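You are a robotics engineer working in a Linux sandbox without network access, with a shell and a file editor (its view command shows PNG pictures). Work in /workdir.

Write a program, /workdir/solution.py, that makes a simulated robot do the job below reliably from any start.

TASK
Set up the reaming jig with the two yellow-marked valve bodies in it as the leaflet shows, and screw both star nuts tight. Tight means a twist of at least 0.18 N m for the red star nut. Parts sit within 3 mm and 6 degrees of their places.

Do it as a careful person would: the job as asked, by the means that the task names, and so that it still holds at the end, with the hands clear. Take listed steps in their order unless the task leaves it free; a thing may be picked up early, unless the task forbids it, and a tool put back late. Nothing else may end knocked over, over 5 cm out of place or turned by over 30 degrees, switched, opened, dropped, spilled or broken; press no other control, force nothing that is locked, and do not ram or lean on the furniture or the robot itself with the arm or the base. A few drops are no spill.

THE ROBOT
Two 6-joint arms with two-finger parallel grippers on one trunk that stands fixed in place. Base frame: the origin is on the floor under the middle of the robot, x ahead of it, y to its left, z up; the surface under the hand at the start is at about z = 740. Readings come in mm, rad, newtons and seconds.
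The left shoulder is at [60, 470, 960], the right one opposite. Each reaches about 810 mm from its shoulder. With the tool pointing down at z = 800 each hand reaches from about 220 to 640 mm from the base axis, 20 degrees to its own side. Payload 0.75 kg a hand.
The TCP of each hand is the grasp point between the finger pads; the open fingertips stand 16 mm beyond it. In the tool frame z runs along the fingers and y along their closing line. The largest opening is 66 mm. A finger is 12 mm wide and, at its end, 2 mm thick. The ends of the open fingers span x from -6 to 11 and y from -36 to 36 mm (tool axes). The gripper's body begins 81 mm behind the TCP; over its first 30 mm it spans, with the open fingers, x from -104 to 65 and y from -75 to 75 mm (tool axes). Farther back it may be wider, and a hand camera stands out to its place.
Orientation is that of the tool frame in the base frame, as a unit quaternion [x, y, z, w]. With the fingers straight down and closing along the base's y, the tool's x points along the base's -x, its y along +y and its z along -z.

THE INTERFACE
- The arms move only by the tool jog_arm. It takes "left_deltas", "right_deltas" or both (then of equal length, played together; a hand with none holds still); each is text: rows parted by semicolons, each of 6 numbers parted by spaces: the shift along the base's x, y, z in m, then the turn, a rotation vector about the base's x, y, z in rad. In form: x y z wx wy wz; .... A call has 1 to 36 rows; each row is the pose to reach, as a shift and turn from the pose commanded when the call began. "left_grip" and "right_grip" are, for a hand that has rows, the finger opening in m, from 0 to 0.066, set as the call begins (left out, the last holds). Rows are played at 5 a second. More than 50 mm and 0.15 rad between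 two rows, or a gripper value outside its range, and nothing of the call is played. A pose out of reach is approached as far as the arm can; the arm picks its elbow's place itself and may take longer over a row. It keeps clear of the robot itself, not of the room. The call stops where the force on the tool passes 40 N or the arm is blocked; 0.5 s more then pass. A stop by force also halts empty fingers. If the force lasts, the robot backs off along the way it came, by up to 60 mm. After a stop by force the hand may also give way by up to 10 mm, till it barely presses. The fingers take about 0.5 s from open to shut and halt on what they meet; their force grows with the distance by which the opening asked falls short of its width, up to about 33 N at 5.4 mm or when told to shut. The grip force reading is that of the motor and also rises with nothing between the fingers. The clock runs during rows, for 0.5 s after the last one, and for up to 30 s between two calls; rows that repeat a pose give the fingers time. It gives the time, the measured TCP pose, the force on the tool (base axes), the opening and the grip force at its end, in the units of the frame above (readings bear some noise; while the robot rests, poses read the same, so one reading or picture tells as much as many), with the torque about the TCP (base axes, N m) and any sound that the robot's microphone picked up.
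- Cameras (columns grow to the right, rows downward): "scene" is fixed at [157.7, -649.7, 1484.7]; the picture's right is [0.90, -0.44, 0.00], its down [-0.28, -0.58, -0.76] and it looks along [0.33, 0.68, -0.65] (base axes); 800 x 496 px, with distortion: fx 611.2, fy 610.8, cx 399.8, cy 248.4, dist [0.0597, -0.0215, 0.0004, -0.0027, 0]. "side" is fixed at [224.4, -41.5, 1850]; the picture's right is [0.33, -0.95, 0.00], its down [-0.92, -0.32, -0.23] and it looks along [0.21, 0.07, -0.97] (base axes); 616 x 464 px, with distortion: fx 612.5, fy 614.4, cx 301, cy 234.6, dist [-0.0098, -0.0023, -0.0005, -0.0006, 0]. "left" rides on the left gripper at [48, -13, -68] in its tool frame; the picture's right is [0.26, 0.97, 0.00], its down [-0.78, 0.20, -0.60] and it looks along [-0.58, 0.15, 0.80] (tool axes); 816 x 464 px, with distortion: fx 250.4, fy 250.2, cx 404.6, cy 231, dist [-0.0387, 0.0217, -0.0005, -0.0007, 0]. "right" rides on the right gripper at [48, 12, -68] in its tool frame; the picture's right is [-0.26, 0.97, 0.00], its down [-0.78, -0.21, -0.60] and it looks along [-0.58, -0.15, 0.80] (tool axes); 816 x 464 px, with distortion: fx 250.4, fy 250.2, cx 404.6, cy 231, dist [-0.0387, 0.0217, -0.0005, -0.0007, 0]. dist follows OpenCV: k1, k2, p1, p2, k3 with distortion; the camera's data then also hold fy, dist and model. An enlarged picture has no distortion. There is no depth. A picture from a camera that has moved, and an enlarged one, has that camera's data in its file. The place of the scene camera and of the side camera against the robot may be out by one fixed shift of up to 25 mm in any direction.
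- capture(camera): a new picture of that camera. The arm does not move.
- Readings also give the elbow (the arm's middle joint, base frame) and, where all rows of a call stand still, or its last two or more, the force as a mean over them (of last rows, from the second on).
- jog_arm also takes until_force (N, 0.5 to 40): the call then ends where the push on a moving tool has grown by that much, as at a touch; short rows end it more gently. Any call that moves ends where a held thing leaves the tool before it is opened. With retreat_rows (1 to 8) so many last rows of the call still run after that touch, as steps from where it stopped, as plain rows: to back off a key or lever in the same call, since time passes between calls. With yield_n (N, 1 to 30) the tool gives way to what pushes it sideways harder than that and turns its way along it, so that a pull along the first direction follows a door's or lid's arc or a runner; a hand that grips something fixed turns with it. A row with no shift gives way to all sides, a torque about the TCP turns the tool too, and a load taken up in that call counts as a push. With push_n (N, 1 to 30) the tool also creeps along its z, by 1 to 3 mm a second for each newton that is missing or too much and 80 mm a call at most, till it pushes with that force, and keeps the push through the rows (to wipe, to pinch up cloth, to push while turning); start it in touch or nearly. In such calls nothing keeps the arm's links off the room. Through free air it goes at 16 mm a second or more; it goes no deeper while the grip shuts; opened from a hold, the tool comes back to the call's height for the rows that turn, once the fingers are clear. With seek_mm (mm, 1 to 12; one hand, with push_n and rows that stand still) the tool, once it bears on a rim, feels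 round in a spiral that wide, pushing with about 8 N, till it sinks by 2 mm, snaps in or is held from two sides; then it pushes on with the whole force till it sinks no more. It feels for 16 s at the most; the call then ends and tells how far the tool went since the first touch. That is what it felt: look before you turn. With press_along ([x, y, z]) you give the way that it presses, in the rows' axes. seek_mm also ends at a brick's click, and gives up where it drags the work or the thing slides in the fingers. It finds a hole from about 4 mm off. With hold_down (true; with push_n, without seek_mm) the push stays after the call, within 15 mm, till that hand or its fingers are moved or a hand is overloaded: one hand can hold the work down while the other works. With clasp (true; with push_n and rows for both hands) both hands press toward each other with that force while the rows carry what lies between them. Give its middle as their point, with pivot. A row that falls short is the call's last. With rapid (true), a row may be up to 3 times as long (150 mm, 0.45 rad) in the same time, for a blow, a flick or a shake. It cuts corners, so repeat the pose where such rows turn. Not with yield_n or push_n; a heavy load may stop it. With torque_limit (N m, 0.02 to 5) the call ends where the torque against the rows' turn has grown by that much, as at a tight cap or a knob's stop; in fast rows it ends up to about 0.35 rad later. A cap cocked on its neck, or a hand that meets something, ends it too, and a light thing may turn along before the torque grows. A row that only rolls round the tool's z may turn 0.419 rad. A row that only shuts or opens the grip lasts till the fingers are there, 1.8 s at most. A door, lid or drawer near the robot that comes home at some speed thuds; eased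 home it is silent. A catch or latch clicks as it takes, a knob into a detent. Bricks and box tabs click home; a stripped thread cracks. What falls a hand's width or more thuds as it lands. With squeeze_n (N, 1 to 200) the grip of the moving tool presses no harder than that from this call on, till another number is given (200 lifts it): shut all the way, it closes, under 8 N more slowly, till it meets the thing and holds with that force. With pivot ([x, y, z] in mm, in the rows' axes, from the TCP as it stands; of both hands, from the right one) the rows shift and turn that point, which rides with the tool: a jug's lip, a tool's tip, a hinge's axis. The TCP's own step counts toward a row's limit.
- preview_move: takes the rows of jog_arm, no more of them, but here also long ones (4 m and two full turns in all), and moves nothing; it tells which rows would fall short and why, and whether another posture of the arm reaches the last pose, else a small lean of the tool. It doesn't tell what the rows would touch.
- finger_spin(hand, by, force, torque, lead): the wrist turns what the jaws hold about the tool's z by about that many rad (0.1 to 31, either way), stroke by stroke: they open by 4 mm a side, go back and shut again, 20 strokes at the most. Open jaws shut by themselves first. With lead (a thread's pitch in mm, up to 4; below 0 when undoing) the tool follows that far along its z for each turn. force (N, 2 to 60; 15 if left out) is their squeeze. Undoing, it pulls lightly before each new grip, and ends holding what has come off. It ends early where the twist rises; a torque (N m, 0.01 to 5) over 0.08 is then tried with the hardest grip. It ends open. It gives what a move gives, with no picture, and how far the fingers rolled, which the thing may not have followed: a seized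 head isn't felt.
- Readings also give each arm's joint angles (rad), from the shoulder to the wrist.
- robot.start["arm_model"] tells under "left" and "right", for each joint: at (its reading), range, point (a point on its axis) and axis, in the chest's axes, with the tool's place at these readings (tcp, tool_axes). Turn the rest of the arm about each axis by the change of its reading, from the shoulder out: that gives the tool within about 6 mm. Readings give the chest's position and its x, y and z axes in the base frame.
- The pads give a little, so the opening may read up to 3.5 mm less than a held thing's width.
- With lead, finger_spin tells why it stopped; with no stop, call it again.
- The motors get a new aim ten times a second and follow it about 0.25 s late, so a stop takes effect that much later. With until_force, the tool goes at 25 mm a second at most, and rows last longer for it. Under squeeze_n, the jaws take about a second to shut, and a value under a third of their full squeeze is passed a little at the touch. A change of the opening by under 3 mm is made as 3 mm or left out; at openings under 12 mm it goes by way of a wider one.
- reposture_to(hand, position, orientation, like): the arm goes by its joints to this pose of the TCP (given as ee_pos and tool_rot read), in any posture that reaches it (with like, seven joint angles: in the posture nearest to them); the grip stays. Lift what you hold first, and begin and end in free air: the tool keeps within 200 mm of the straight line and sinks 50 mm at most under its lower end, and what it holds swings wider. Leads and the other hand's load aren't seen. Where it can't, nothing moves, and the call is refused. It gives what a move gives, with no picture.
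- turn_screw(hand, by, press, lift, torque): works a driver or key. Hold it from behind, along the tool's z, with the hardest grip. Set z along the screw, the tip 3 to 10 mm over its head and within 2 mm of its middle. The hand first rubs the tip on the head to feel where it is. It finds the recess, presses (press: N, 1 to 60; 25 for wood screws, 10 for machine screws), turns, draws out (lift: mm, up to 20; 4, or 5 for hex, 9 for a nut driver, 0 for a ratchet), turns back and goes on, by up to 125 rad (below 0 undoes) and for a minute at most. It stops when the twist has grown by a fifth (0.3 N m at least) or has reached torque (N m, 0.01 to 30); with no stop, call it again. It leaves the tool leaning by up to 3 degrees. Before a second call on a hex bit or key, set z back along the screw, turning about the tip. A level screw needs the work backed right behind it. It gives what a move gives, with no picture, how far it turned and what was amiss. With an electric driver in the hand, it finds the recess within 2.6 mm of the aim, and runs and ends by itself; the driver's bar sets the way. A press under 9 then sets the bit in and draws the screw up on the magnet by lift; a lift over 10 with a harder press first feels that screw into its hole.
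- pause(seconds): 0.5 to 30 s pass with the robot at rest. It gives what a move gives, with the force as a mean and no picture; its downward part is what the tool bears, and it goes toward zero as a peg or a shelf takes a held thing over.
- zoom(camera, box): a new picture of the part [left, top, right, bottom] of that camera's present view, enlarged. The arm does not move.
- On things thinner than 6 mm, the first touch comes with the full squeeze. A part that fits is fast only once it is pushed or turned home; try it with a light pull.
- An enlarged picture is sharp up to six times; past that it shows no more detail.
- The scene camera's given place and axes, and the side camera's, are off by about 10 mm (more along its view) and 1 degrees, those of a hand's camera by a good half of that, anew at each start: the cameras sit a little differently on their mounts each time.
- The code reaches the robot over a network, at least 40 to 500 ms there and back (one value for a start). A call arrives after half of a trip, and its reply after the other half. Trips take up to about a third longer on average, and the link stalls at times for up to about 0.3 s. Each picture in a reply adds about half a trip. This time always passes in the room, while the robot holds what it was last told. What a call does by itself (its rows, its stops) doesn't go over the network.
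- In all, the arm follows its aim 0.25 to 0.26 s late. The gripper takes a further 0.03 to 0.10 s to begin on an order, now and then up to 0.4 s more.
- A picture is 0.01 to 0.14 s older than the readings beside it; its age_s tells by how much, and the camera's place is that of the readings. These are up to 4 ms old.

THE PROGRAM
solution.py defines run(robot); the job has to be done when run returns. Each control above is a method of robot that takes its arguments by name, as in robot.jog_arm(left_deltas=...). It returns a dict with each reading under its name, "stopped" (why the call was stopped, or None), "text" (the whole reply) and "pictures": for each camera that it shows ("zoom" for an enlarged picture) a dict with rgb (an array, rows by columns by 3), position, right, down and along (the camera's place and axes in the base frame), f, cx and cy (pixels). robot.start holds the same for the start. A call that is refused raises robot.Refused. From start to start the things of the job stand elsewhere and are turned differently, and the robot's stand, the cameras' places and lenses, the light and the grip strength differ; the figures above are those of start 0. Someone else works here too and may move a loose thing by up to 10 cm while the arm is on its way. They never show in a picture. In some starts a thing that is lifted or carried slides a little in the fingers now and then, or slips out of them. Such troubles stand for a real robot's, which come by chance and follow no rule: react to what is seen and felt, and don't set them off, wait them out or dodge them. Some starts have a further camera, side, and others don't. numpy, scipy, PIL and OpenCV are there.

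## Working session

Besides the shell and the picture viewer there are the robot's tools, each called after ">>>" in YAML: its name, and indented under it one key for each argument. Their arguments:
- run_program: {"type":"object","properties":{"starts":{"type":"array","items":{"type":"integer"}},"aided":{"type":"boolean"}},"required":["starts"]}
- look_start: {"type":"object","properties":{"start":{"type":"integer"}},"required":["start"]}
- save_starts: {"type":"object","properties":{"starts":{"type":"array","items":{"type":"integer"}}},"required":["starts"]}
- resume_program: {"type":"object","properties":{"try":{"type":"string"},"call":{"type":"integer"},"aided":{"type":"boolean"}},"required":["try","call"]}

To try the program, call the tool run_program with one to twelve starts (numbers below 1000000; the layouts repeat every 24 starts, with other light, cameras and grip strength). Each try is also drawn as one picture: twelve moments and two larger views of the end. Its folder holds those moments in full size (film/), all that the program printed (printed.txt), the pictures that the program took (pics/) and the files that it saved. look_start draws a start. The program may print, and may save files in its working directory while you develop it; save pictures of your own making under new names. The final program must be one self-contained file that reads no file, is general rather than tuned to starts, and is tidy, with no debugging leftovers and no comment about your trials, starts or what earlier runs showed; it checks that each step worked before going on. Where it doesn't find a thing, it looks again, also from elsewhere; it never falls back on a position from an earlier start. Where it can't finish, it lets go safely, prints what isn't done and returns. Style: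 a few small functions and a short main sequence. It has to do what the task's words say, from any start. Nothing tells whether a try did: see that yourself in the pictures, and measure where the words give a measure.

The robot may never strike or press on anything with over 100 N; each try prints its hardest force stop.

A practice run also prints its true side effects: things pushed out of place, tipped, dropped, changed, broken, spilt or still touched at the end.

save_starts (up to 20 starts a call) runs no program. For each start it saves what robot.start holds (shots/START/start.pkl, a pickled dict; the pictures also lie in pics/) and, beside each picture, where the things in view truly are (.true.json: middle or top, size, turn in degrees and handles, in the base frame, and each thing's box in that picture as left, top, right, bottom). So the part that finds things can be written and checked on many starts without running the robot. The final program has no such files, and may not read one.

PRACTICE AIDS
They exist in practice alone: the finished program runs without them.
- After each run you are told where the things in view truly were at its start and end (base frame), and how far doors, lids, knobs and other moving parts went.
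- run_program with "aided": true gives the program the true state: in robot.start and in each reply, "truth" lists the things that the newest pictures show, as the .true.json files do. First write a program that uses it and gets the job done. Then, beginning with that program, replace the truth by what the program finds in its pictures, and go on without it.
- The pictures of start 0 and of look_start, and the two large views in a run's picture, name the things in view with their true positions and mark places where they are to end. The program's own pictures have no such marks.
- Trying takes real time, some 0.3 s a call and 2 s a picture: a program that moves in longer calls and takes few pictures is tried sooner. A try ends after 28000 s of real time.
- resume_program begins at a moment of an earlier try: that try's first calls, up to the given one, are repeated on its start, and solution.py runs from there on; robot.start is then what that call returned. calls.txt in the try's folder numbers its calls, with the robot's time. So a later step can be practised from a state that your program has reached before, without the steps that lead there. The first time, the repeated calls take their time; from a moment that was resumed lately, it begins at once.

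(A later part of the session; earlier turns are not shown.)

View /workdir/view/a.png

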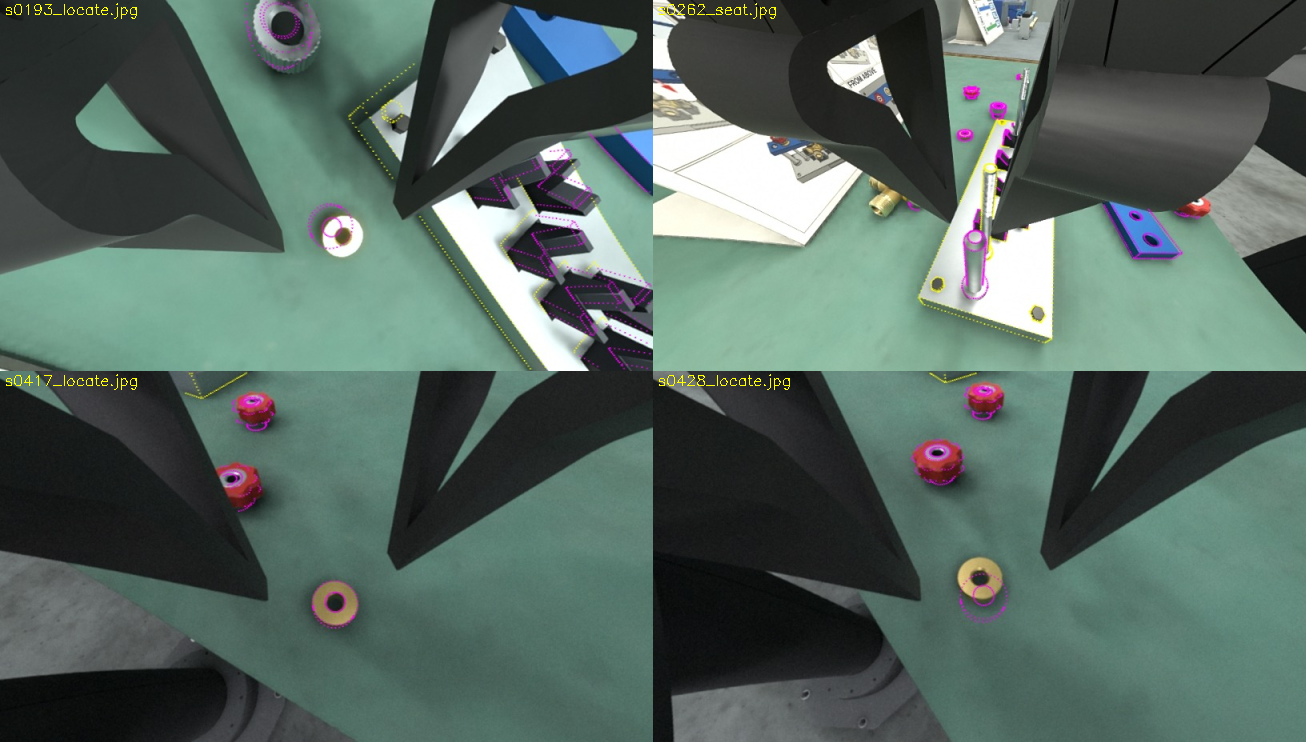

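```bash
cd /workdir; cat src/d_see.py src/f_plan.py
```

```text
from c_arm import *  #dev


# ---------------------------------------------------------------- finding things

def colours(view):
    """Sorts the pixels by how they differ from the green mat."""
    tone = np.log(cv2.GaussianBlur(view.rgb.astype(np.float32), (0, 0), .7) + 10)
    hue = np.dstack([tone[..., 0] - tone[..., 1], tone[..., 2] - tone[..., 1], tone[..., 1]])
    green = (hue[..., 0] < -.15) & (hue[..., 1] < .03) & (view.rgb[..., 1] > 45)
    red, blue, light = np.moveaxis(hue - (np.median(hue[green], 0) if green.any() else (-.28, -.12, 4.9)), 2, 0)
    masks = {'mat': (np.hypot(red, blue) < .09) & (light > -.8), 'blue': (blue > .28) & (red < 0),
             'red': (red > .55) & (blue > -.08), 'brass': (blue < -.06) & (red > .1)}
    grey = ~np.any(list(masks.values()), 0)
    steel = grey & (light > -.65)
    return dict(masks, black=grey & (light < -.4), steel=steel, metal=steel | masks['brass'])


def camera(view):
    return view.arm.tool(view.q) @ view.arm.mount


def in_view(view, things):
    """The hand and the things as shapes with their poses before the camera."""
    back = inv(camera(view))
    return [(view.hand, inv(view.arm.mount))] + [(thing.kind.shape, back @ thing.place) for thing in things]


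def grown(mask, pixels):
    return cv2.dilate(mask.view(np.uint8), np.ones((2 * pixels + 1,) * 2, np.uint8)) > 0


def covered(view, shapes, grow):
    return grown(np.any([view.outline(shape, T) for shape, T in shapes], 0), grow)


def find_mount(views):
    """Where the camera sits on the hand, from the outlines of the fingers."""
    prior = spread(6, 6, 6, .012, .012, .012)
    told, fits = inv(views[0].arm.mount), []
    for view, x, y in product(views[:2], (-6, 0, 6), (-6, 0, 6)):
        fits.append(view.fit(view.hand, told, prior, (20, 8, 4), image=view.tones[..., 1].clip(0, 150), start=told @ flat(x, y)))
    start = max(fits, key=lambda fit: fit[1])[0]
    fits = [view.fit(view.hand, told, prior, (4, 2), start=start) for view in views]
    good = [untwist(inv(start) @ T) for T, share, _ in fits if share > .7]
    if not good:
        raise Trouble('the fingers do not show in the picture')
    return inv(start @ twist(np.median(good, 0)))


def blobs(mask, hidden, neck=3):
    """The separate patches of a mask, with their holes filled."""
    mask = cv2.morphologyEx((mask & ~hidden).astype(np.uint8), cv2.MORPH_CLOSE, np.ones((3, 3), np.uint8))
    mask = cv2.morphologyEx(mask, cv2.MORPH_OPEN, np.ones((neck, neck), np.uint8))
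    for contour in cv2.findContours(mask, cv2.RETR_EXTERNAL, cv2.CHAIN_APPROX_SIMPLE)[0]:
        if cv2.contourArea(contour) > 40:
            yield (cv2.drawContours(np.zeros_like(mask), [contour], 0, 1, -1) > 0) & ~hidden


def centre_of(mask):
    m = cv2.moments(mask.view(np.uint8), True)
    return np.array([m['m10'], m['m01']]) / max(m['m00'], 1)


def spot_of(view, mask, level):
    """The point at a height that shows in the middle of a patch."""
    eye = camera(view)
    ray = eye[:3, :3] @ view.ray(centre_of(mask))
    return eye[:3, 3] + ray * (level - eye[2, 3]) / min(ray[2], -.05)


def match(view, kind, rest, blob, hidden):
    """Lays a thing on the table so that its outline covers a patch. Gives how well it does, and the pose."""
    eye, area = camera(view), np.count_nonzero(blob)
    back, level = inv(eye), TABLE + apply(rest, kind.middle)[2]

    def trial(x, y, yaw):
        place = flat(x, y, TABLE, yaw) @ rest
        mask = view.outline(kind.shape, back @ place) & ~hidden
        both = np.count_nonzero(mask & blob)
        return both / (area + np.count_nonzero(mask) - both), place, mask, np.array([x, y, yaw])

    def centred(yaw):
        tried = trial(*target[:2], yaw)
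        return trial(*(2 * target - spot_of(view, tried[2], level))[:2], yaw) if tried[0] > .1 else tried

    target = spot_of(view, blob, level)
    size = area * (apply(back, target)[2] / view.focal[0] / kind.radius) ** 2
    if not .25 < size < 8 or norm(target[:2] - eye[:2, 3]) > 2.2 * (eye[2, 3] - TABLE):
        return 0., None
    period = kind.period if rest[2, 2] > .99 else 2 * PI
    best = max(map(centred, np.arange(0, period + 1e-6, PI / 9)), key=lambda tried: tried[0])
    steps = np.diag([kind.radius / 12, kind.radius / 12, .15 * (period > 0)])
    for step in (steps, steps, steps / 2, steps / 2, steps / 4, steps / 8) if best[0] > .4 else ():
        for move in (*step, *-step):
            best = max(best, trial(*best[3] + move), key=lambda tried: tried[0]) if move.any() else best
    whole = np.count_nonzero(view.outline(kind.shape, back @ best[1]))
    shown = view.inside(view.pixels(apply(back @ best[1], kind.corners))).mean()
    return best[0] * (shown * np.count_nonzero(best[2]) > .55 * whole), best[1]


def fit_thing(view, kind, T, prior, reaches, others, start=None):
    """Fits a thing's edges, a star nut's with its lobes in several positions. Gives the share found and the pose."""
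    fits = []
    for R in [spin(0, 0, k * PI / 14) for k in range(4 if kind is NUT else 1)]:
        turned = adjoint(R.T) @ prior @ adjoint(R.T).T + spread(0, 0, 0, 0, 0, .1 * (kind is NUT))
        fit, share, _ = view.fit(kind.shape, T @ R, turned, reaches, others, start=None if start is None else start @ R, faint=2.5)
        fits.append((share, kind.turned(fit, T)))
    return max(fits, key=lambda fit: fit[0])


def refine(view, kind, place, others, slack=3., sink=2., lean=.008):
    """Fits a standing thing's edges. Gives its pose and the share of edges found."""
    eye = camera(view)
    T = inv(eye) @ place
    level = adjoint(inv(place) @ pose(apply(place, kind.middle)))
    prior = level @ spread(slack, slack, sink, lean, lean, slack / 20 if kind.period or place[2, 2] < .9 else 1e-4) @ level.T
    reach = min(12, max(3, slack * view.focal[0] / norm(T[:3, 3])))
    share, T = fit_thing(view, kind, T, prior, (reach, max(reach / 2, 2), 2), others)
    return eye @ T, share


def sightings(view, masks, kinds, known):
    """The things of these kinds that lie on the mat in a picture, apart from the known ones."""
    others, found = in_view(view, known), []
    hidden, back = covered(view, others, 3), inv(camera(view))
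    for colour in ('blue', 'red', 'brass', 'black', 'metal'):
        for blob in blobs(masks[colour], hidden):
            # Glare turns brass white, but never all of it.
            sort = colour if colour != 'metal' else 'brass' if masks['brass'][blob].mean() > .04 else 'steel'
            fits = [(*match(view, kind, kind.rests[0], blob, hidden), kind) for kind in kinds if kind.colour == sort]
            overlap, place, kind = max(fits, key=lambda fit: fit[0], default=(0, None, None))
            if overlap < .62:
                continue
            place, share = refine(view, kind, place, others)
            around = view.outline(kind.shape, back @ place, 6) & ~view.outline(kind.shape, back @ place, 2)
            free = np.count_nonzero(around & ~hidden) / (np.count_nonzero(around) + 1)
            if share > .45 and free > (.85 if kind is WASHER else .3) and masks['mat'][around & ~hidden].mean() > .6:
                found.append(Thing(kind, place, norm(apply(back, place[:3, 3])) / overlap ** 2 / free))
                hidden = hidden | view.outline(kind.shape, back @ place, 1)
    return found


class Sight:
    """A patch in a picture that may be a thing, lying in whatever way."""

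    def __init__(self, view, blob, hidden, others):
        self.view, self.blob, self.hidden, self.others, self.eye = view, blob, hidden, others, camera(view)

    @cached_property
    def edges(self):
        """For eight directions, how strong an edge runs that way through each pixel."""
        x, y = (cv2.Sobel(self.view.tones, cv2.CV_32F, *order) / 8 for order in ((1, 0), (0, 1)))
        power = np.array([((y * math.cos(a) - x * math.sin(a)) ** 2).mean(2) for a in np.arange(8) * PI / 8])
        return np.sqrt(power) * (power / (power + np.roll(power, 4, 0) + 1e-6)) ** 3 * ~self.hidden

    def trace(self, kind, place):
        """The directions, rows and columns of a thing's edges."""
        T = inv(self.eye) @ place
        points, ways = self.view.visible(kind.shape, T, ())
        uv = self.view.pixels(apply(T, points))
        du, dv = (self.view.pixels(apply(T, points + ways)) - uv).T
        return np.round(np.arctan2(dv, du) * 8 / PI).astype(int) % 8, *uv.round().astype(int).T[::-1]

    def seek(self, kind, place):
        """Moves a thing's edges about over the picture's. Gives the best agreement and the pixel of its middle then."""
        k, v, u = (a[:, None, None] for a in self.trace(kind, place))
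        steps, (width, height) = np.arange(-12, 13), self.view.size
        found = self.edges[k, (v + steps[:, None]).clip(0, height - 1), (u + steps).clip(0, width - 1)]
        scores = cv2.GaussianBlur((found / (found + 8)).sum(0) / (len(k) + 5), (0, 0), .7)
        _, best, _, shift = cv2.minMaxLoc(scores)
        return best, self.view.pixels(apply(inv(self.eye) @ place, kind.middle)) + shift - 12

    def explained(self, kind, place):
        """The share of the patch's edges that a thing's edges account for."""
        drawn, inside = np.zeros(self.edges.shape, bool), grown(self.blob, 3)
        drawn[self.trace(kind, place)] = True
        near = np.array([grown(drawn[k] | drawn[k - 1] | drawn[k - 7], 2)[inside] for k in range(8)])
        strength = self.edges[:, inside] ** 1.5
        return (strength * near).sum() / strength.sum()

    def cover(self, kind, place):
        """How well a thing's outline agrees with the patch. Steel mirrors the mat, so its patch may lack parts."""
        mask = self.view.outline(kind.shape, inv(self.eye) @ place) & ~self.hidden
        lacking = (.4 if kind.colour == 'steel' else 1) * np.count_nonzero(mask & ~self.blob)
        return np.count_nonzero(mask & self.blob) / (np.count_nonzero(self.blob) + lacking)


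def crossing(sights, pixels, level=None):
    """The point nearest to the rays through a pixel of each picture, at a given height or at any."""
    rays = [unit(sight.eye[:3, :3] @ sight.view.ray(pixel)) for sight, pixel in zip(sights, pixels)]
    weights = [np.eye(3) - np.outer(ray, ray) for ray in rays] + [spread(.001, .001, 100 if level else .001)]
    origins = [sight.eye[:3, 3] for sight in sights] + [np.array([0, 0, level or TABLE])]
    return np.linalg.solve(sum(weights), sum(W @ origin for W, origin in zip(weights, origins)))


def guess_poses(kind, sights, turns, resting):
    """Of these turns of a thing, the few that suit the pictures best, each at its best place."""
    guesses, centres = [], [centre_of(sight.blob) for sight in sights]
    for R in turns:
        level = TABLE - ((kind.corners - kind.middle) @ R[2]).min() if resting else None
        place = pose(crossing(sights, centres, level), R) @ pose(-kind.middle)
        scores, pixels = zip(*(sight.seek(kind, place) for sight in sights))
        guesses.append((sum(scores), pose(crossing(sights, pixels, level), R) @ pose(-kind.middle)))
    return [(place, resting) for _, place in sorted(guesses, key=lambda guess: guess[0])[-(4 if resting else 8):]]


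def pose_from(kind, sights):
    """How a thing lies, from its patches in several pictures. Gives how well that fits, and the pose."""
    guesses, results = guess_poses(kind, sights, Rotation.random(500, random_state=1).as_matrix(), False), []
    for rest in kind.rests:
        yaws = np.arange(0, (kind.period if abs(rest[2, 2]) > .9 else 2 * PI) + .01, PI / 18)
        guesses += guess_poses(kind, sights, [turn(0, 0, yaw) @ rest[:3, :3] for yaw in yaws], True)
    for place, resting in guesses:
        fits = [refine(sight.view, kind, place, sight.others, lean=.008 if resting else .1) for sight in sights]
        place = max(fits, key=lambda fit: fit[1])[0]
        fits = [refine(sight.view, kind, place, sight.others, 1.5) for sight in sights]
        merits = [(share, sight.explained(kind, seen), sight.cover(kind, seen)) for sight, (seen, share) in zip(sights, fits)]
        results.append((np.mean(merits) + .04 * resting, place))
        dev.guesses.append((results[-1][0], np.mean(merits, 0), place, resting))  #dev
    return max(results, key=lambda result: result[0])


def calibrate(view, jig, shape, others, reaches=(8, 4, 2), start=None):
    """Fits the jig's edges and teaches the arm by them. Gives the jig's pose as the hand reckons it, or None."""
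    arm = view.arm
    J, prior = arm.uncertainty(view.q, jig)
    expected = inv(camera(view)) @ jig
    T, share, posterior = view.fit(shape, expected, prior, reaches, others, start=start)
    shift = -untwist(inv(expected) @ T)
    log('   cal', share, shift[:3], np.degrees(shift[3:]), shift @ inv(prior) @ shift) if share else 0  #dev
    if share < .5 or shift @ inv(prior) @ shift > 60:
        return None
    arm.learn(J, prior, shift, posterior)
    return camera(view) @ T


def find_jig(views):
    """The picture that shows the jig best and the jig's pose before that camera, or None."""
    fits = []
    for view in views:
        hand = in_view(view, [])
        hidden = covered(view, hand, 3)
        for blob in blobs(colours(view)['steel'], hidden, 9):
            overlap, place = match(view, JIG, JIG.rests[0], blob, hidden)
            for yaw in (0, PI) if overlap > .6 else ():
                T = inv(camera(view)) @ place @ flat(0, 0, 0, yaw)
                T, share, _ = view.fit(JIG.shape, T, spread(10, 10, 10, .04, .04, .04), (12, 8, 4, 2), hand)
                fits.append((share * overlap ** .5, view, T))
    score, view, T = max(fits, key=lambda fit: fit[0], default=(0, None, None))
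    log('  jig score', score)  #dev
    return (view, T) if score > .55 else None
from d_see import *  #dev


# ---------------------------------------------------------------- choosing grasps and ways

LEANS = np.radians([0] + [k * lean for lean in (8, 16, 23, 30, 37, 41, 45, 50, 55, 67, 80, 90, 127, 135, 143) for k in (1, -1)] + [180])
PAD = np.array([PAD_X, 0, TIP - 3])
TAKING_PLAY, PUTTING_PLAY, EXTRA_MOVE = 14., 6., 2.5
Move = namedtuple('Move', 'source target arm width grasp take put cost')


@lru_cache
def grasps(kind):
    """The ways to hold a thing: the tool's poses in the thing's frame, and the widths there."""
    tools = [tool_pose((0, 0, height + 3 * math.cos(lean) + 5 * abs(math.sin(lean))), yaw, lean) @ pose(-PAD)
             for (yaw, _, height), lean in product(kind.holds, LEANS)]
    return np.array(tools), np.repeat([width for _, width, _ in kind.holds], len(LEANS))


@lru_cache
def variants(kind, askew):
    """For each grasp, the tool's poses that give it and their extra costs.

    They differ by the thing's symmetry; askew, also by small turns that the thing follows as the fingers shut.
    """
    roll = 13 * DEG if kind.holds[0][2] > 5 else 5 * DEG
    tweaks = list(product((0, roll, -roll), (0, .33, -.33) if kind is VEE else (0,))) if askew else [(0, 0)]
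    turns = np.array([spin(0, 0, 2 * PI * k / kind.turns) for k in range(kind.turns)])
    tools = [turns[:, None] @ spin(0, 0, skew) @ grasps(kind)[0] @ pose(PAD) @ pose((0, 0, -9 * abs(r)), turn(r, 0, 0)) @ pose(-PAD)
             for r, skew in tweaks]
    return np.concatenate(tools).swapaxes(0, 1), np.repeat([1.5 * (r != 0) + 2.5 * (skew != 0) for r, skew in tweaks], kind.turns)


def room(arm, tool, gap, points, ceiling=25.):
    """How far the hand stays from the table and from the points."""
    fingers, palm, back = finger_shape(round(gap)), palm_shape(arm.side), inv(tool)
    tips = apply(tool, np.concatenate(fingers.corners[::2]))[:, 2].min()
    lowest = apply(tool, np.concatenate(palm.corners + fingers.corners[1::2]))[:, 2].min()
    points = points[points[:, 2] > min(tips - 1, lowest - ceiling)]
    inside = apply(back, points)
    return min(fingers.distance(inside[points[:, 2] > tips - 1], ceiling), palm.distance(inside, ceiling + 4) - 4,
               lowest - TABLE - 4, ceiling if tips > TABLE - 2.5 else -1)


def strain(arm, tools, rise):
    """How awkward it is for the arm to work at each of these tool poses and straight above it."""
    costs, fair = np.full(tools.shape[:-2], np.inf), (np.abs(tools[..., 2, 1]) < .4) & (tools[..., 2, 2] < 0)
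    if fair.any():
        tools = tools[fair]
        low, high = arm.solve(tools), arm.solve(raised(tools, rise))
        margin = np.minimum(np.minimum(low, high) - LOWEST, HIGHEST - np.maximum(low, high))
        sight = tools[:, 2, :3] @ unit(PAD - arm.mount[:3, 3])
        cost = (np.arccos(-tools[:, 2, 2].clip(-1, 1)) / (45 * DEG)) ** 2 + (np.maximum(0., sight + .75) / .35) ** 2
        cost += (np.maximum(1 - margin / .35, 0) ** 2).sum(1) * 1.5 + (low[:, 5] / 4) ** 2
        possible = (margin.min(1) > 0) & (np.abs(low - high).max(1) < .6) & arm.aloft(tools, 15) & arm.aloft(tools @ pose((0, 0, -20)), 5)
        costs[fair] = np.where(possible, cost, np.inf)
    return costs


class Station:
    """A place where a thing is taken or put down, with the cost of each arm's grasps there.

    The costs start as the arm's strain alone; what tight room adds is worked out as it is needed.
    """

    def __init__(self, bench, kind, place, points, entry, play=TAKING_PLAY, seat=None, thing=None):
        self.arms, self.kind, self.place, self.play, self.seat, self.thing = bench.arms, kind, place, play, seat, thing
        self.entry, self.rise = entry, max(22., entry + 14)
        self.points = points[norm(points[:, :2] - place[:2, 3], axis=1) < 280]
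        self.own = apply(place, kind.shape.skin())
        tools, extra = variants(kind, thing is not None)
        self.tools, extra = place @ tools, extra + 3 * (place[2, 2] < .9)
        self.costs = np.concatenate([strain(arm, self.tools, self.rise) + extra + bench.grudge(arm, self.tools) for arm in self.arms])
        self.least, self.checked = self.costs.min(1), np.zeros(self.costs.shape, bool)

    def choice(self, k):
        """The arm, the grasp's number and the tool's pose of a row's cheapest variant."""
        side, index = divmod(k, len(self.tools))
        return self.arms[side], index, self.tools[index, self.costs[k].argmin()]

    def confirm(self, k):
        """Whether a row's cost is final; if not, works out more of it."""
        (arm, index, tool), best = self.choice(k), self.costs[k].argmin()
        if self.checked[k, best]:
            return True
        space = 12. if palm_shape(arm.side).distance(apply(inv(tool), self.own), 6) > 5 else 0.
        for height in (0, self.rise / 2):
            space = space > .5 and room(arm, raised(tool, height), grasps(self.kind)[1][index] + self.play, self.points, space)
        self.costs[k, best] += (6 / (space + .5)) ** 2 - .23 if space > .5 else np.inf
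        self.least[k], self.checked[k, best] = self.costs[k].min(), True
        return False

    def ease(self):
        """The cost of the best of all grasps here."""
        while self.least.min() < np.inf and not self.confirm(self.least.argmin()):
            pass
        return self.least.min()


def cheapest_chain(sources, stops, seat, direct):
    """By the costs as they stand: the legs from a source by way of stops to a seat, as (from, to, row)."""
    stations = [seat, *stops]
    table = np.array([station.least for station in stations])
    ahead = np.r_[0, np.full(len(stops), np.inf)]
    for _ in range(3):
        ahead[1:] = (table[1:] + (table + ahead[:, None]).min(0)).min(1) + EXTRA_MOVE
    table += ahead[:, None]
    choices = table if direct else np.r_[np.full_like(table[:1], np.inf), table[1:]]
    here, legs = min(sources, key=lambda source: (source.least + choices.min(0)).min()), []
    while here is not seat:
        total = choices + here.least
        if total.min() == np.inf:
            return []
        i, k = np.unravel_index(total.argmin(), total.shape)
        legs.append((here, stations[i], k))
        here, choices = stations[i], table
    return legs


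def route(sources, stops, seat, direct=True):
    """The first move on the cheapest way from one of the sources to a seat, with the cost of the whole way; or None."""
    while True:
        legs = cheapest_chain(sources, stops, seat, direct)
        if not legs:
            return None
        if all(station.confirm(k) for *ends, k in legs for station in ends):
            source, target, k = legs[0]
            (arm, index, take), put = source.choice(k), target.choice(k)[2]
            turned = source.costs[k].argmin() % source.kind.turns
            cost = sum(a.least[row] + b.least[row] + EXTRA_MOVE for a, b, row in legs) - EXTRA_MOVE
            return Move(source, target, arm, grasps(source.kind)[1][index], variants(source.kind, False)[0][index, turned], take, put, cost)
```

```bash
cd /workdir; cat src/g_bench.py
```

```text
from f_plan import *  #dev


# ---------------------------------------------------------------- the bench

SURVEY = [(290, 420, 1040, -15, -5), (470, 400, 1040, -15, 3), (540, 300, 1050, -15, 12), (500, 130, 1040, -15, 15),
          (470, 170, 1010, -75, 8), (380, 120, 1030, -20, 0), (290, 100, 1030, -15, -5)]
SURVEY_CHANGES = [(0, 0), (40, -25), (-30, 20)]
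LOOSE = [FULL_RACK, VEE, VALVE, BRIDGE, BUSH, WASHER, NUT]


class Bench:
    """The two arms, and what they have seen of the table."""

    def __init__(self, robot):
        self.arms = tuple(Arm(robot, name) for name in SIDES)
        self.arms[0].partner, self.arms[1].partner = self.arms[::-1]
        self.jig, self.things, self.failures = None, [], []
        self.last, self.fallen, self.swings = np.array([450., 0, TABLE]), None, [0, .6, -.6]
        self.cells = np.stack(np.meshgrid(np.arange(200., 1000, 10), np.arange(-850., 850, 10), [TABLE], indexing='ij'), -1)[:, :, 0]
        self.bare, self.taken, self.pale = np.zeros((3, *self.cells.shape[:2]))

    def loose(self, kind=None):
        return [thing for thing in self.things if thing.seat is None and kind in (None, thing.kind)]

    def built(self, kind=None):
        return [thing for thing in self.things if thing.seat is not None and kind in (None, thing.kind)]

    def complete(self, kind):
        return len(self.loose(kind) + self.built(kind)) >= len(kind.seats)

    def holes(self, kind):
        """The seats and rack holes for a kind that are not known to be filled."""
        places = [self.jig.place @ seat for seat in kind.seats]
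        places += [rack.place @ hole for rack in self.loose(RACK) for hole in RACK_HOLES if kind is PILLAR]
        return [place for place in places
                if all(norm(thing.place[:3, 3] - place[:3, 3]) > 15 for thing in self.things if thing.kind is kind)]

    def on_table(self, point):
        return (np.abs(apply(inv(self.jig.place), point))[:2] < (600, 380)).all()

    def on_jig(self, point):
        return (np.abs(apply(inv(self.jig.place), point))[:2] < (150, 50)).all()

    def grudge(self, arm, tools):
        """An extra cost for tool poses like those at which an arm has failed."""
        return sum(3. * (norm(tools[..., :3, 3] - T[:3, 3], axis=-1) < 25) * ((tools * T)[..., :3, :3].sum((-1, -2)) > 2.9)
                   for failed, T in self.failures if failed is arm)

    def carried(self, view):
        return [Thing(view.arm.held.kind, view.arm.tool(view.q) @ view.arm.grasp)] if view.arm.held else []

    def others(self, view, *things):
        """What may hide these things in a picture."""
        return in_view(view, [t for t in (self.jig, *self.things, *self.carried(view)) if t not in things])

    def walls(self):
        """Points round whatever large things stand behind the jig; the white leaflet leans back."""
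        blocked = (self.taken > 0) & (self.bare == 0) & (self.cells[..., 0] > self.jig.place[0, 3] + 50)
        blocked = cv2.morphologyEx(blocked.astype(np.uint8), cv2.MORPH_OPEN, np.ones((5, 5), np.uint8))
        rim = blocked > cv2.erode(blocked, np.ones((5, 5), np.uint8))
        lean = .52 * (cv2.blur(self.pale * blocked, (7, 7)) > .4 * cv2.blur(self.taken * blocked, (7, 7)))[rim]
        return np.concatenate([self.cells[rim] + np.outer(lean, (height, 0, 0)) + (0, 0, height) for height in range(0, 261, 10)])

    def points(self, without=None):
        """Points on all that the hand must keep off."""
        things = [thing for thing in (self.jig, *self.things) if thing is not without]
        return np.concatenate([self.walls()] + [apply(thing.place, thing.kind.shape.skin()) for thing in things])

    def note(self, view):
        """Brings the loose things up to date with a picture."""
        masks, back = colours(view), inv(camera(view))
        known = [self.jig, *self.built(), *self.carried(view)]
        hidden = covered(view, in_view(view, known), 3)
        for thing in self.loose():
            whole = view.outline(thing.kind.shape, back @ thing.place)
            shown = whole & ~hidden
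            if shown.sum() > max(40, .6 * whole.sum()) and view.inside(view.pixels(apply(back, thing.middle)), 8):
                if masks['mat'][shown].mean() > .85:
                    log('  gone', thing.kind.name, thing.place)  #dev
                    self.things.remove(thing)
                elif masks[thing.kind.colour][shown].mean() > .7 and thing.doubt < 1.3 * norm(apply(back, thing.middle)):
                    known += [thing] * (thing.kind not in (RACK, PILLAR))
        for new in sightings(view, masks, [kind for kind in LOOSE if kind is not self.fallen], known):
            if new.kind is not FULL_RACK:
                self.enter(new)
            elif self.enter(Thing(RACK, new.place, new.doubt)):
                for hole in RACK_HOLES:
                    place, share = refine(view, PILLAR, new.place @ hole, in_view(view, known), 1.5, 1.)
                    if share > .45:
                        self.enter(Thing(PILLAR, place, new.doubt))

    def chart(self, view):
        """Counts for each cell of the table how often it showed bare mat, something else, and something pale."""
        masks, hidden = colours(view), covered(view, self.others(view), 4)
        seen = apply(inv(camera(view)), self.cells)
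        uv = view.pixels(seen)
        ok = view.inside(uv) & (norm(seen, axis=2) < 2.2 * np.minimum(seen[..., 2], camera(view)[2, 3] - TABLE))
        u, v = (uv * ok[..., None]).round().astype(int).transpose(2, 0, 1)
        self.bare += ok & ~hidden[v, u] & (cv2.erode(masks['mat'].view(np.uint8), np.ones((3, 3), np.uint8)) > 0)[v, u]
        self.taken += ok & ~hidden[v, u] & ~masks['mat'][v, u]
        self.pale += ok & ~hidden[v, u] & masks['steel'][v, u]

    def enter(self, new):
        """Takes a sighting into the list of things, unless a better one holds its place."""
        rivals = [thing for thing in self.loose()
                  if thing.kind is new.kind is RACK or thing.overlaps(new) and {thing.kind, new.kind} != {RACK, PILLAR}]
        if not self.on_table(new.middle) or any(thing.doubt < new.doubt for thing in rivals):
            return False
        same = next((thing for thing in rivals if thing.kind is new.kind), None)
        self.things = [thing for thing in self.things if thing is same or thing not in rivals]
        if same:
            same.place, same.doubt = new.kind.turned(new.place, same.place), new.doubt
        else:
            log('  new', new.kind.name, new.place, new.doubt, [t.kind.name for t in rivals])  #dev
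            self.things.append(new)
        return True

    def align(self, view, reaches=(8, 4, 2)):
        """Calibrates an arm on the jig with the pillars and the bridge that are in it."""
        firm, shape = self.built(PILLAR) + self.built(BRIDGE), Shape().add(JIG.shape, np.eye(4))
        for thing in firm:
            shape.add(thing.kind.shape, thing.seat)
        return calibrate(view, self.jig.place, shape, self.others(view, self.jig, *firm), reaches)

    def look(self, arm):
        """Takes a picture and learns from it. view.jig is the jig as the hand now reckons it, if it shows."""
        view = arm.look()
        view.jig = self.align(view)
        self.note(view)
        self.chart(view)
        return view

    def clear(self, arm, q, points, gap):
        """Whether the hand and its load can travel at these joint angles."""
        tool = raised(arm.tool(q), -15)
        near = points[norm(points[:, :2] - tool[:2, 3], axis=1) < 260]
        if arm.held:
            kind, place = arm.held.kind, tool @ arm.grasp
            if apply(place, kind.corners)[:, 2].min() < TABLE + 10 or kind.shape.distance(apply(inv(place), near), 10) < 8:
                return False
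        return (arm.held or tool[2, 3] > TABLE + 65) and room(arm, tool, gap, near, 10) > 8 and arm.aloft(tool)

    def travel(self, arm, goal, opening=None):
        """Takes a hand to a tool pose; the other hand makes way first."""
        if norm(arm.partner.tool()[:3, 3] - arm.partner.parking[:3, 3]) > 60:
            self.travel_alone(arm.partner, arm.partner.parking)
        self.travel_alone(arm, goal, opening)

    def travel_alone(self, arm, goal, opening=None):
        """Takes a hand up, across no higher than the things below it require, and down."""
        points, gap = self.points(), max(arm.gap, opening or 0)

        def least_level(q):
            for level in np.arange(min(arm.tool(q)[2, 3], 1090), 1100, 15):
                if self.clear(arm, arm.lifted(q, level), points, gap):
                    return level
            raise Trouble('no free way')

        def column(q, level):
            foot = arm.tool(q)[2, 3]
            return [arm.lifted(q, z) for z in np.linspace(foot, level, math.ceil(abs(level - foot) / 30) + 1)]

        way = [arm.q, *arm.pace(arm.q, arm.solve(goal), 20)]
        steps = np.arange(len(way))
        levels = ([least_level(q) for q in way] - 14 * (np.abs(steps - steps[:, None]) - 2).clip(0)).max(1)
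        up, down = column(way[0], levels[0])[1:], column(way[-1], levels[-1])[-2::-1]
        if up and (opening is not None or arm.adrift):
            arm.follow(up, 30)
            up = []
        if arm.adrift:
            arm.repose(arm.q - arm.give(arm.q)[0])
        arm.follow(up + [arm.lifted(q, level) for q, level in zip(way, levels)][1:], opening=opening, touching=True)
        arm.follow(down or way[-1:], 25, hold=2)

    def calibrate(self, arm):
        """Looks the table over from high up until the jig shows, and calibrates the arm on it."""
        views = []
        for shift, swing in SURVEY_CHANGES:
            for x, y, z, yaw, lean in SURVEY:
                tool = tool_pose((x + shift, y * arm.side, z), (yaw + swing) * DEG * arm.side, lean * DEG)
                arm.follow([np.clip(arm.solve(tool), LOWEST - .15, HIGHEST)], hold=2)
                views.append(arm.look())
            arm.follow([arm.solve(arm.parking)])
            arm.mount = find_mount(views)
            found = find_jig(views)
            if found:
                break
        else:
            raise Trouble('the jig was not found')
        best, T = found
        if self.jig is None:
            seen = camera(best) @ T
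            self.jig = Thing(JIG, flat(*seen[:2, 3], TABLE + PLATE, math.atan2(seen[1, 0], seen[0, 0])))
            log('jig', self.jig.place)  #dev
        calibrate(best, self.jig.place, JIG.shape, in_view(best, []), (4, 2), T)
        for view in sorted(views, key=lambda view: norm(view.q - best.q))[1:]:
            self.align(view, (16, 8, 4, 2))
        log(arm.name, np.degrees(arm.errors[:6]), arm.errors[6:12])  #dev
        return views

    def survey(self):
        for arm in self.arms:
            arm.repose(arm.solve(raised(arm.parking, 30)))
        views = [view for arm in self.arms for view in self.calibrate(arm)]
        for step, view in product((self.note, self.chart), views):
            step(view)

    def look_at(self, spot, swing, slant, distance):
        """Looks at a spot with the nearer hand, slanting from above and turned from its outward direction."""
        arm, points = self.arms[int(spot[1] < 0)], self.points()
        outward = math.atan2(spot[1] - 470 * arm.side, spot[0] - 60) + swing
        eye = apply(flat(*spot, outward), distance * np.array([-math.sin(slant), 0, math.cos(slant)]))
        tool = tool_pose(eye, outward, slant - 18 * DEG) @ pose(-arm.mount[:3, 3])
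        for rise in range(0, 200, 15):
            q = np.clip(arm.solve(raised(tool, rise), .8), LOWEST, HIGHEST)
            if self.clear(arm, q, points, 66.):
                self.travel(arm, arm.tool(q), 66.)
                return self.look(arm)
        raise Trouble('no place to look from')

    def strangers(self, view, kind):
        """The patches of a kind's colour and size, on the mat or the jig, that no known thing accounts for."""
        masks, back = colours(view), inv(camera(view))
        under = [thing for thing in (self.jig, *self.built(BRIDGE)) if thing.kind.colour != kind.colour]
        others = self.others(view, *under)
        hidden, mask = covered(view, others, 3), masks[kind.colour]
        if kind.colour == 'brass':
            mask = mask | masks['metal'] & ~view.outline(JIG.shape, back @ self.jig.place, 3)
        ground = masks['mat'] | covered(view, in_view(view, under), 2)
        for blob in blobs(mask, hidden, 5):
            spot, around = spot_of(view, blob, TABLE + 20), grown(blob, 7) & ~grown(blob, 3) & ~hidden
            size = np.count_nonzero(blob) * (apply(back, spot)[2] / view.focal[0] / kind.radius) ** 2
            apart = np.count_nonzero(ground & around) > .65 * np.count_nonzero(around) + 10
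            if .2 < size < 8 and apart and self.on_table(spot) and masks[kind.colour][blob].mean() > .04:
                yield spot, Sight(view, blob, hidden, others)

    def check_holes(self, view, kind):
        """Takes in the steel things that stand in holes, where their colour does not set them off."""
        for hole in self.holes(kind) if kind.colour == 'steel' else ():
            seen = apply(inv(camera(view)) @ hole, kind.middle)
            if norm(seen) < 330 and view.inside(view.pixels(seen), 30) and not self.complete(kind):
                place, share = refine(view, kind, hole, self.others(view), 1.5, 1.)
                log('NOTE hole', hole, share, norm(seen))  #dev
                if share > .6:
                    self.things.append(Thing(kind, place, norm(seen)))

    def examine(self, kind, spot):
        """Looks at a spot from three sides, and takes in the thing that lies there in whatever way."""
        sights = []
        for swing in (0, .9, -.9):
            with suppress(Trouble):
                view = self.look_at(spot, swing, 42 * DEG, 220)
                dev.snap(view, self, 'examine')  #dev
                near = [sight for place, sight in self.strangers(view, kind) if norm(place - spot) < 25 + kind.radius]
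                sights += sorted(near, key=lambda sight: -np.count_nonzero(sight.blob))[:1]
            if not sights:
                return
        score, place = pose_from(kind, sights) if len(sights) > 1 else (0, None)
        log('NOTE examined', len(sights), score, place, None if place is None else place[2, :3], dev.truth(kind, place))  #dev
        if score > .6:
            self.things.append(Thing(kind, place))
            dev.snap(sights[-1].view, self, 'found')  #dev

    def lose(self, thing):
        """Forgets where a thing is and how it lies."""
        self.things = [other for other in self.things if other is not thing]
        self.last, self.fallen = thing.middle, thing.kind

    def search(self, kind):
        """Looks for the missing things of a kind, first where one was last and then all over the table."""
        jig, near, examined = self.jig.place[:3, 3], np.r_[self.last[:2], TABLE], []
        spots = [(near, 0, 280), (near, .8, 330), (near, -.8, 330)]
        spots += [(jig + (x, y, -PLATE), self.swings[0], 350) for y in np.array([110, 330, -110, -330]) * math.copysign(1, near[1])
                  for x in (-130, 110)]
        for spot, swing, distance in spots:
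            if self.complete(kind):
                break
            with suppress(Trouble):
                view = self.look_at(np.maximum(spot, (330, -700, 0)), swing, 22 * DEG, distance)
                dev.snap(view, self, 'search')  #dev
                self.check_holes(view, kind)
                for place in sorted((place for place, _ in self.strangers(view, kind)), key=lambda place: norm(place - near))[:2]:
                    if not self.complete(kind) and all(norm(place - other) > 20 for other in examined):
                        examined.append(place)
                        self.examine(kind, place)
        else:
            self.swings = np.roll(self.swings, 1)
        self.fallen = None
```

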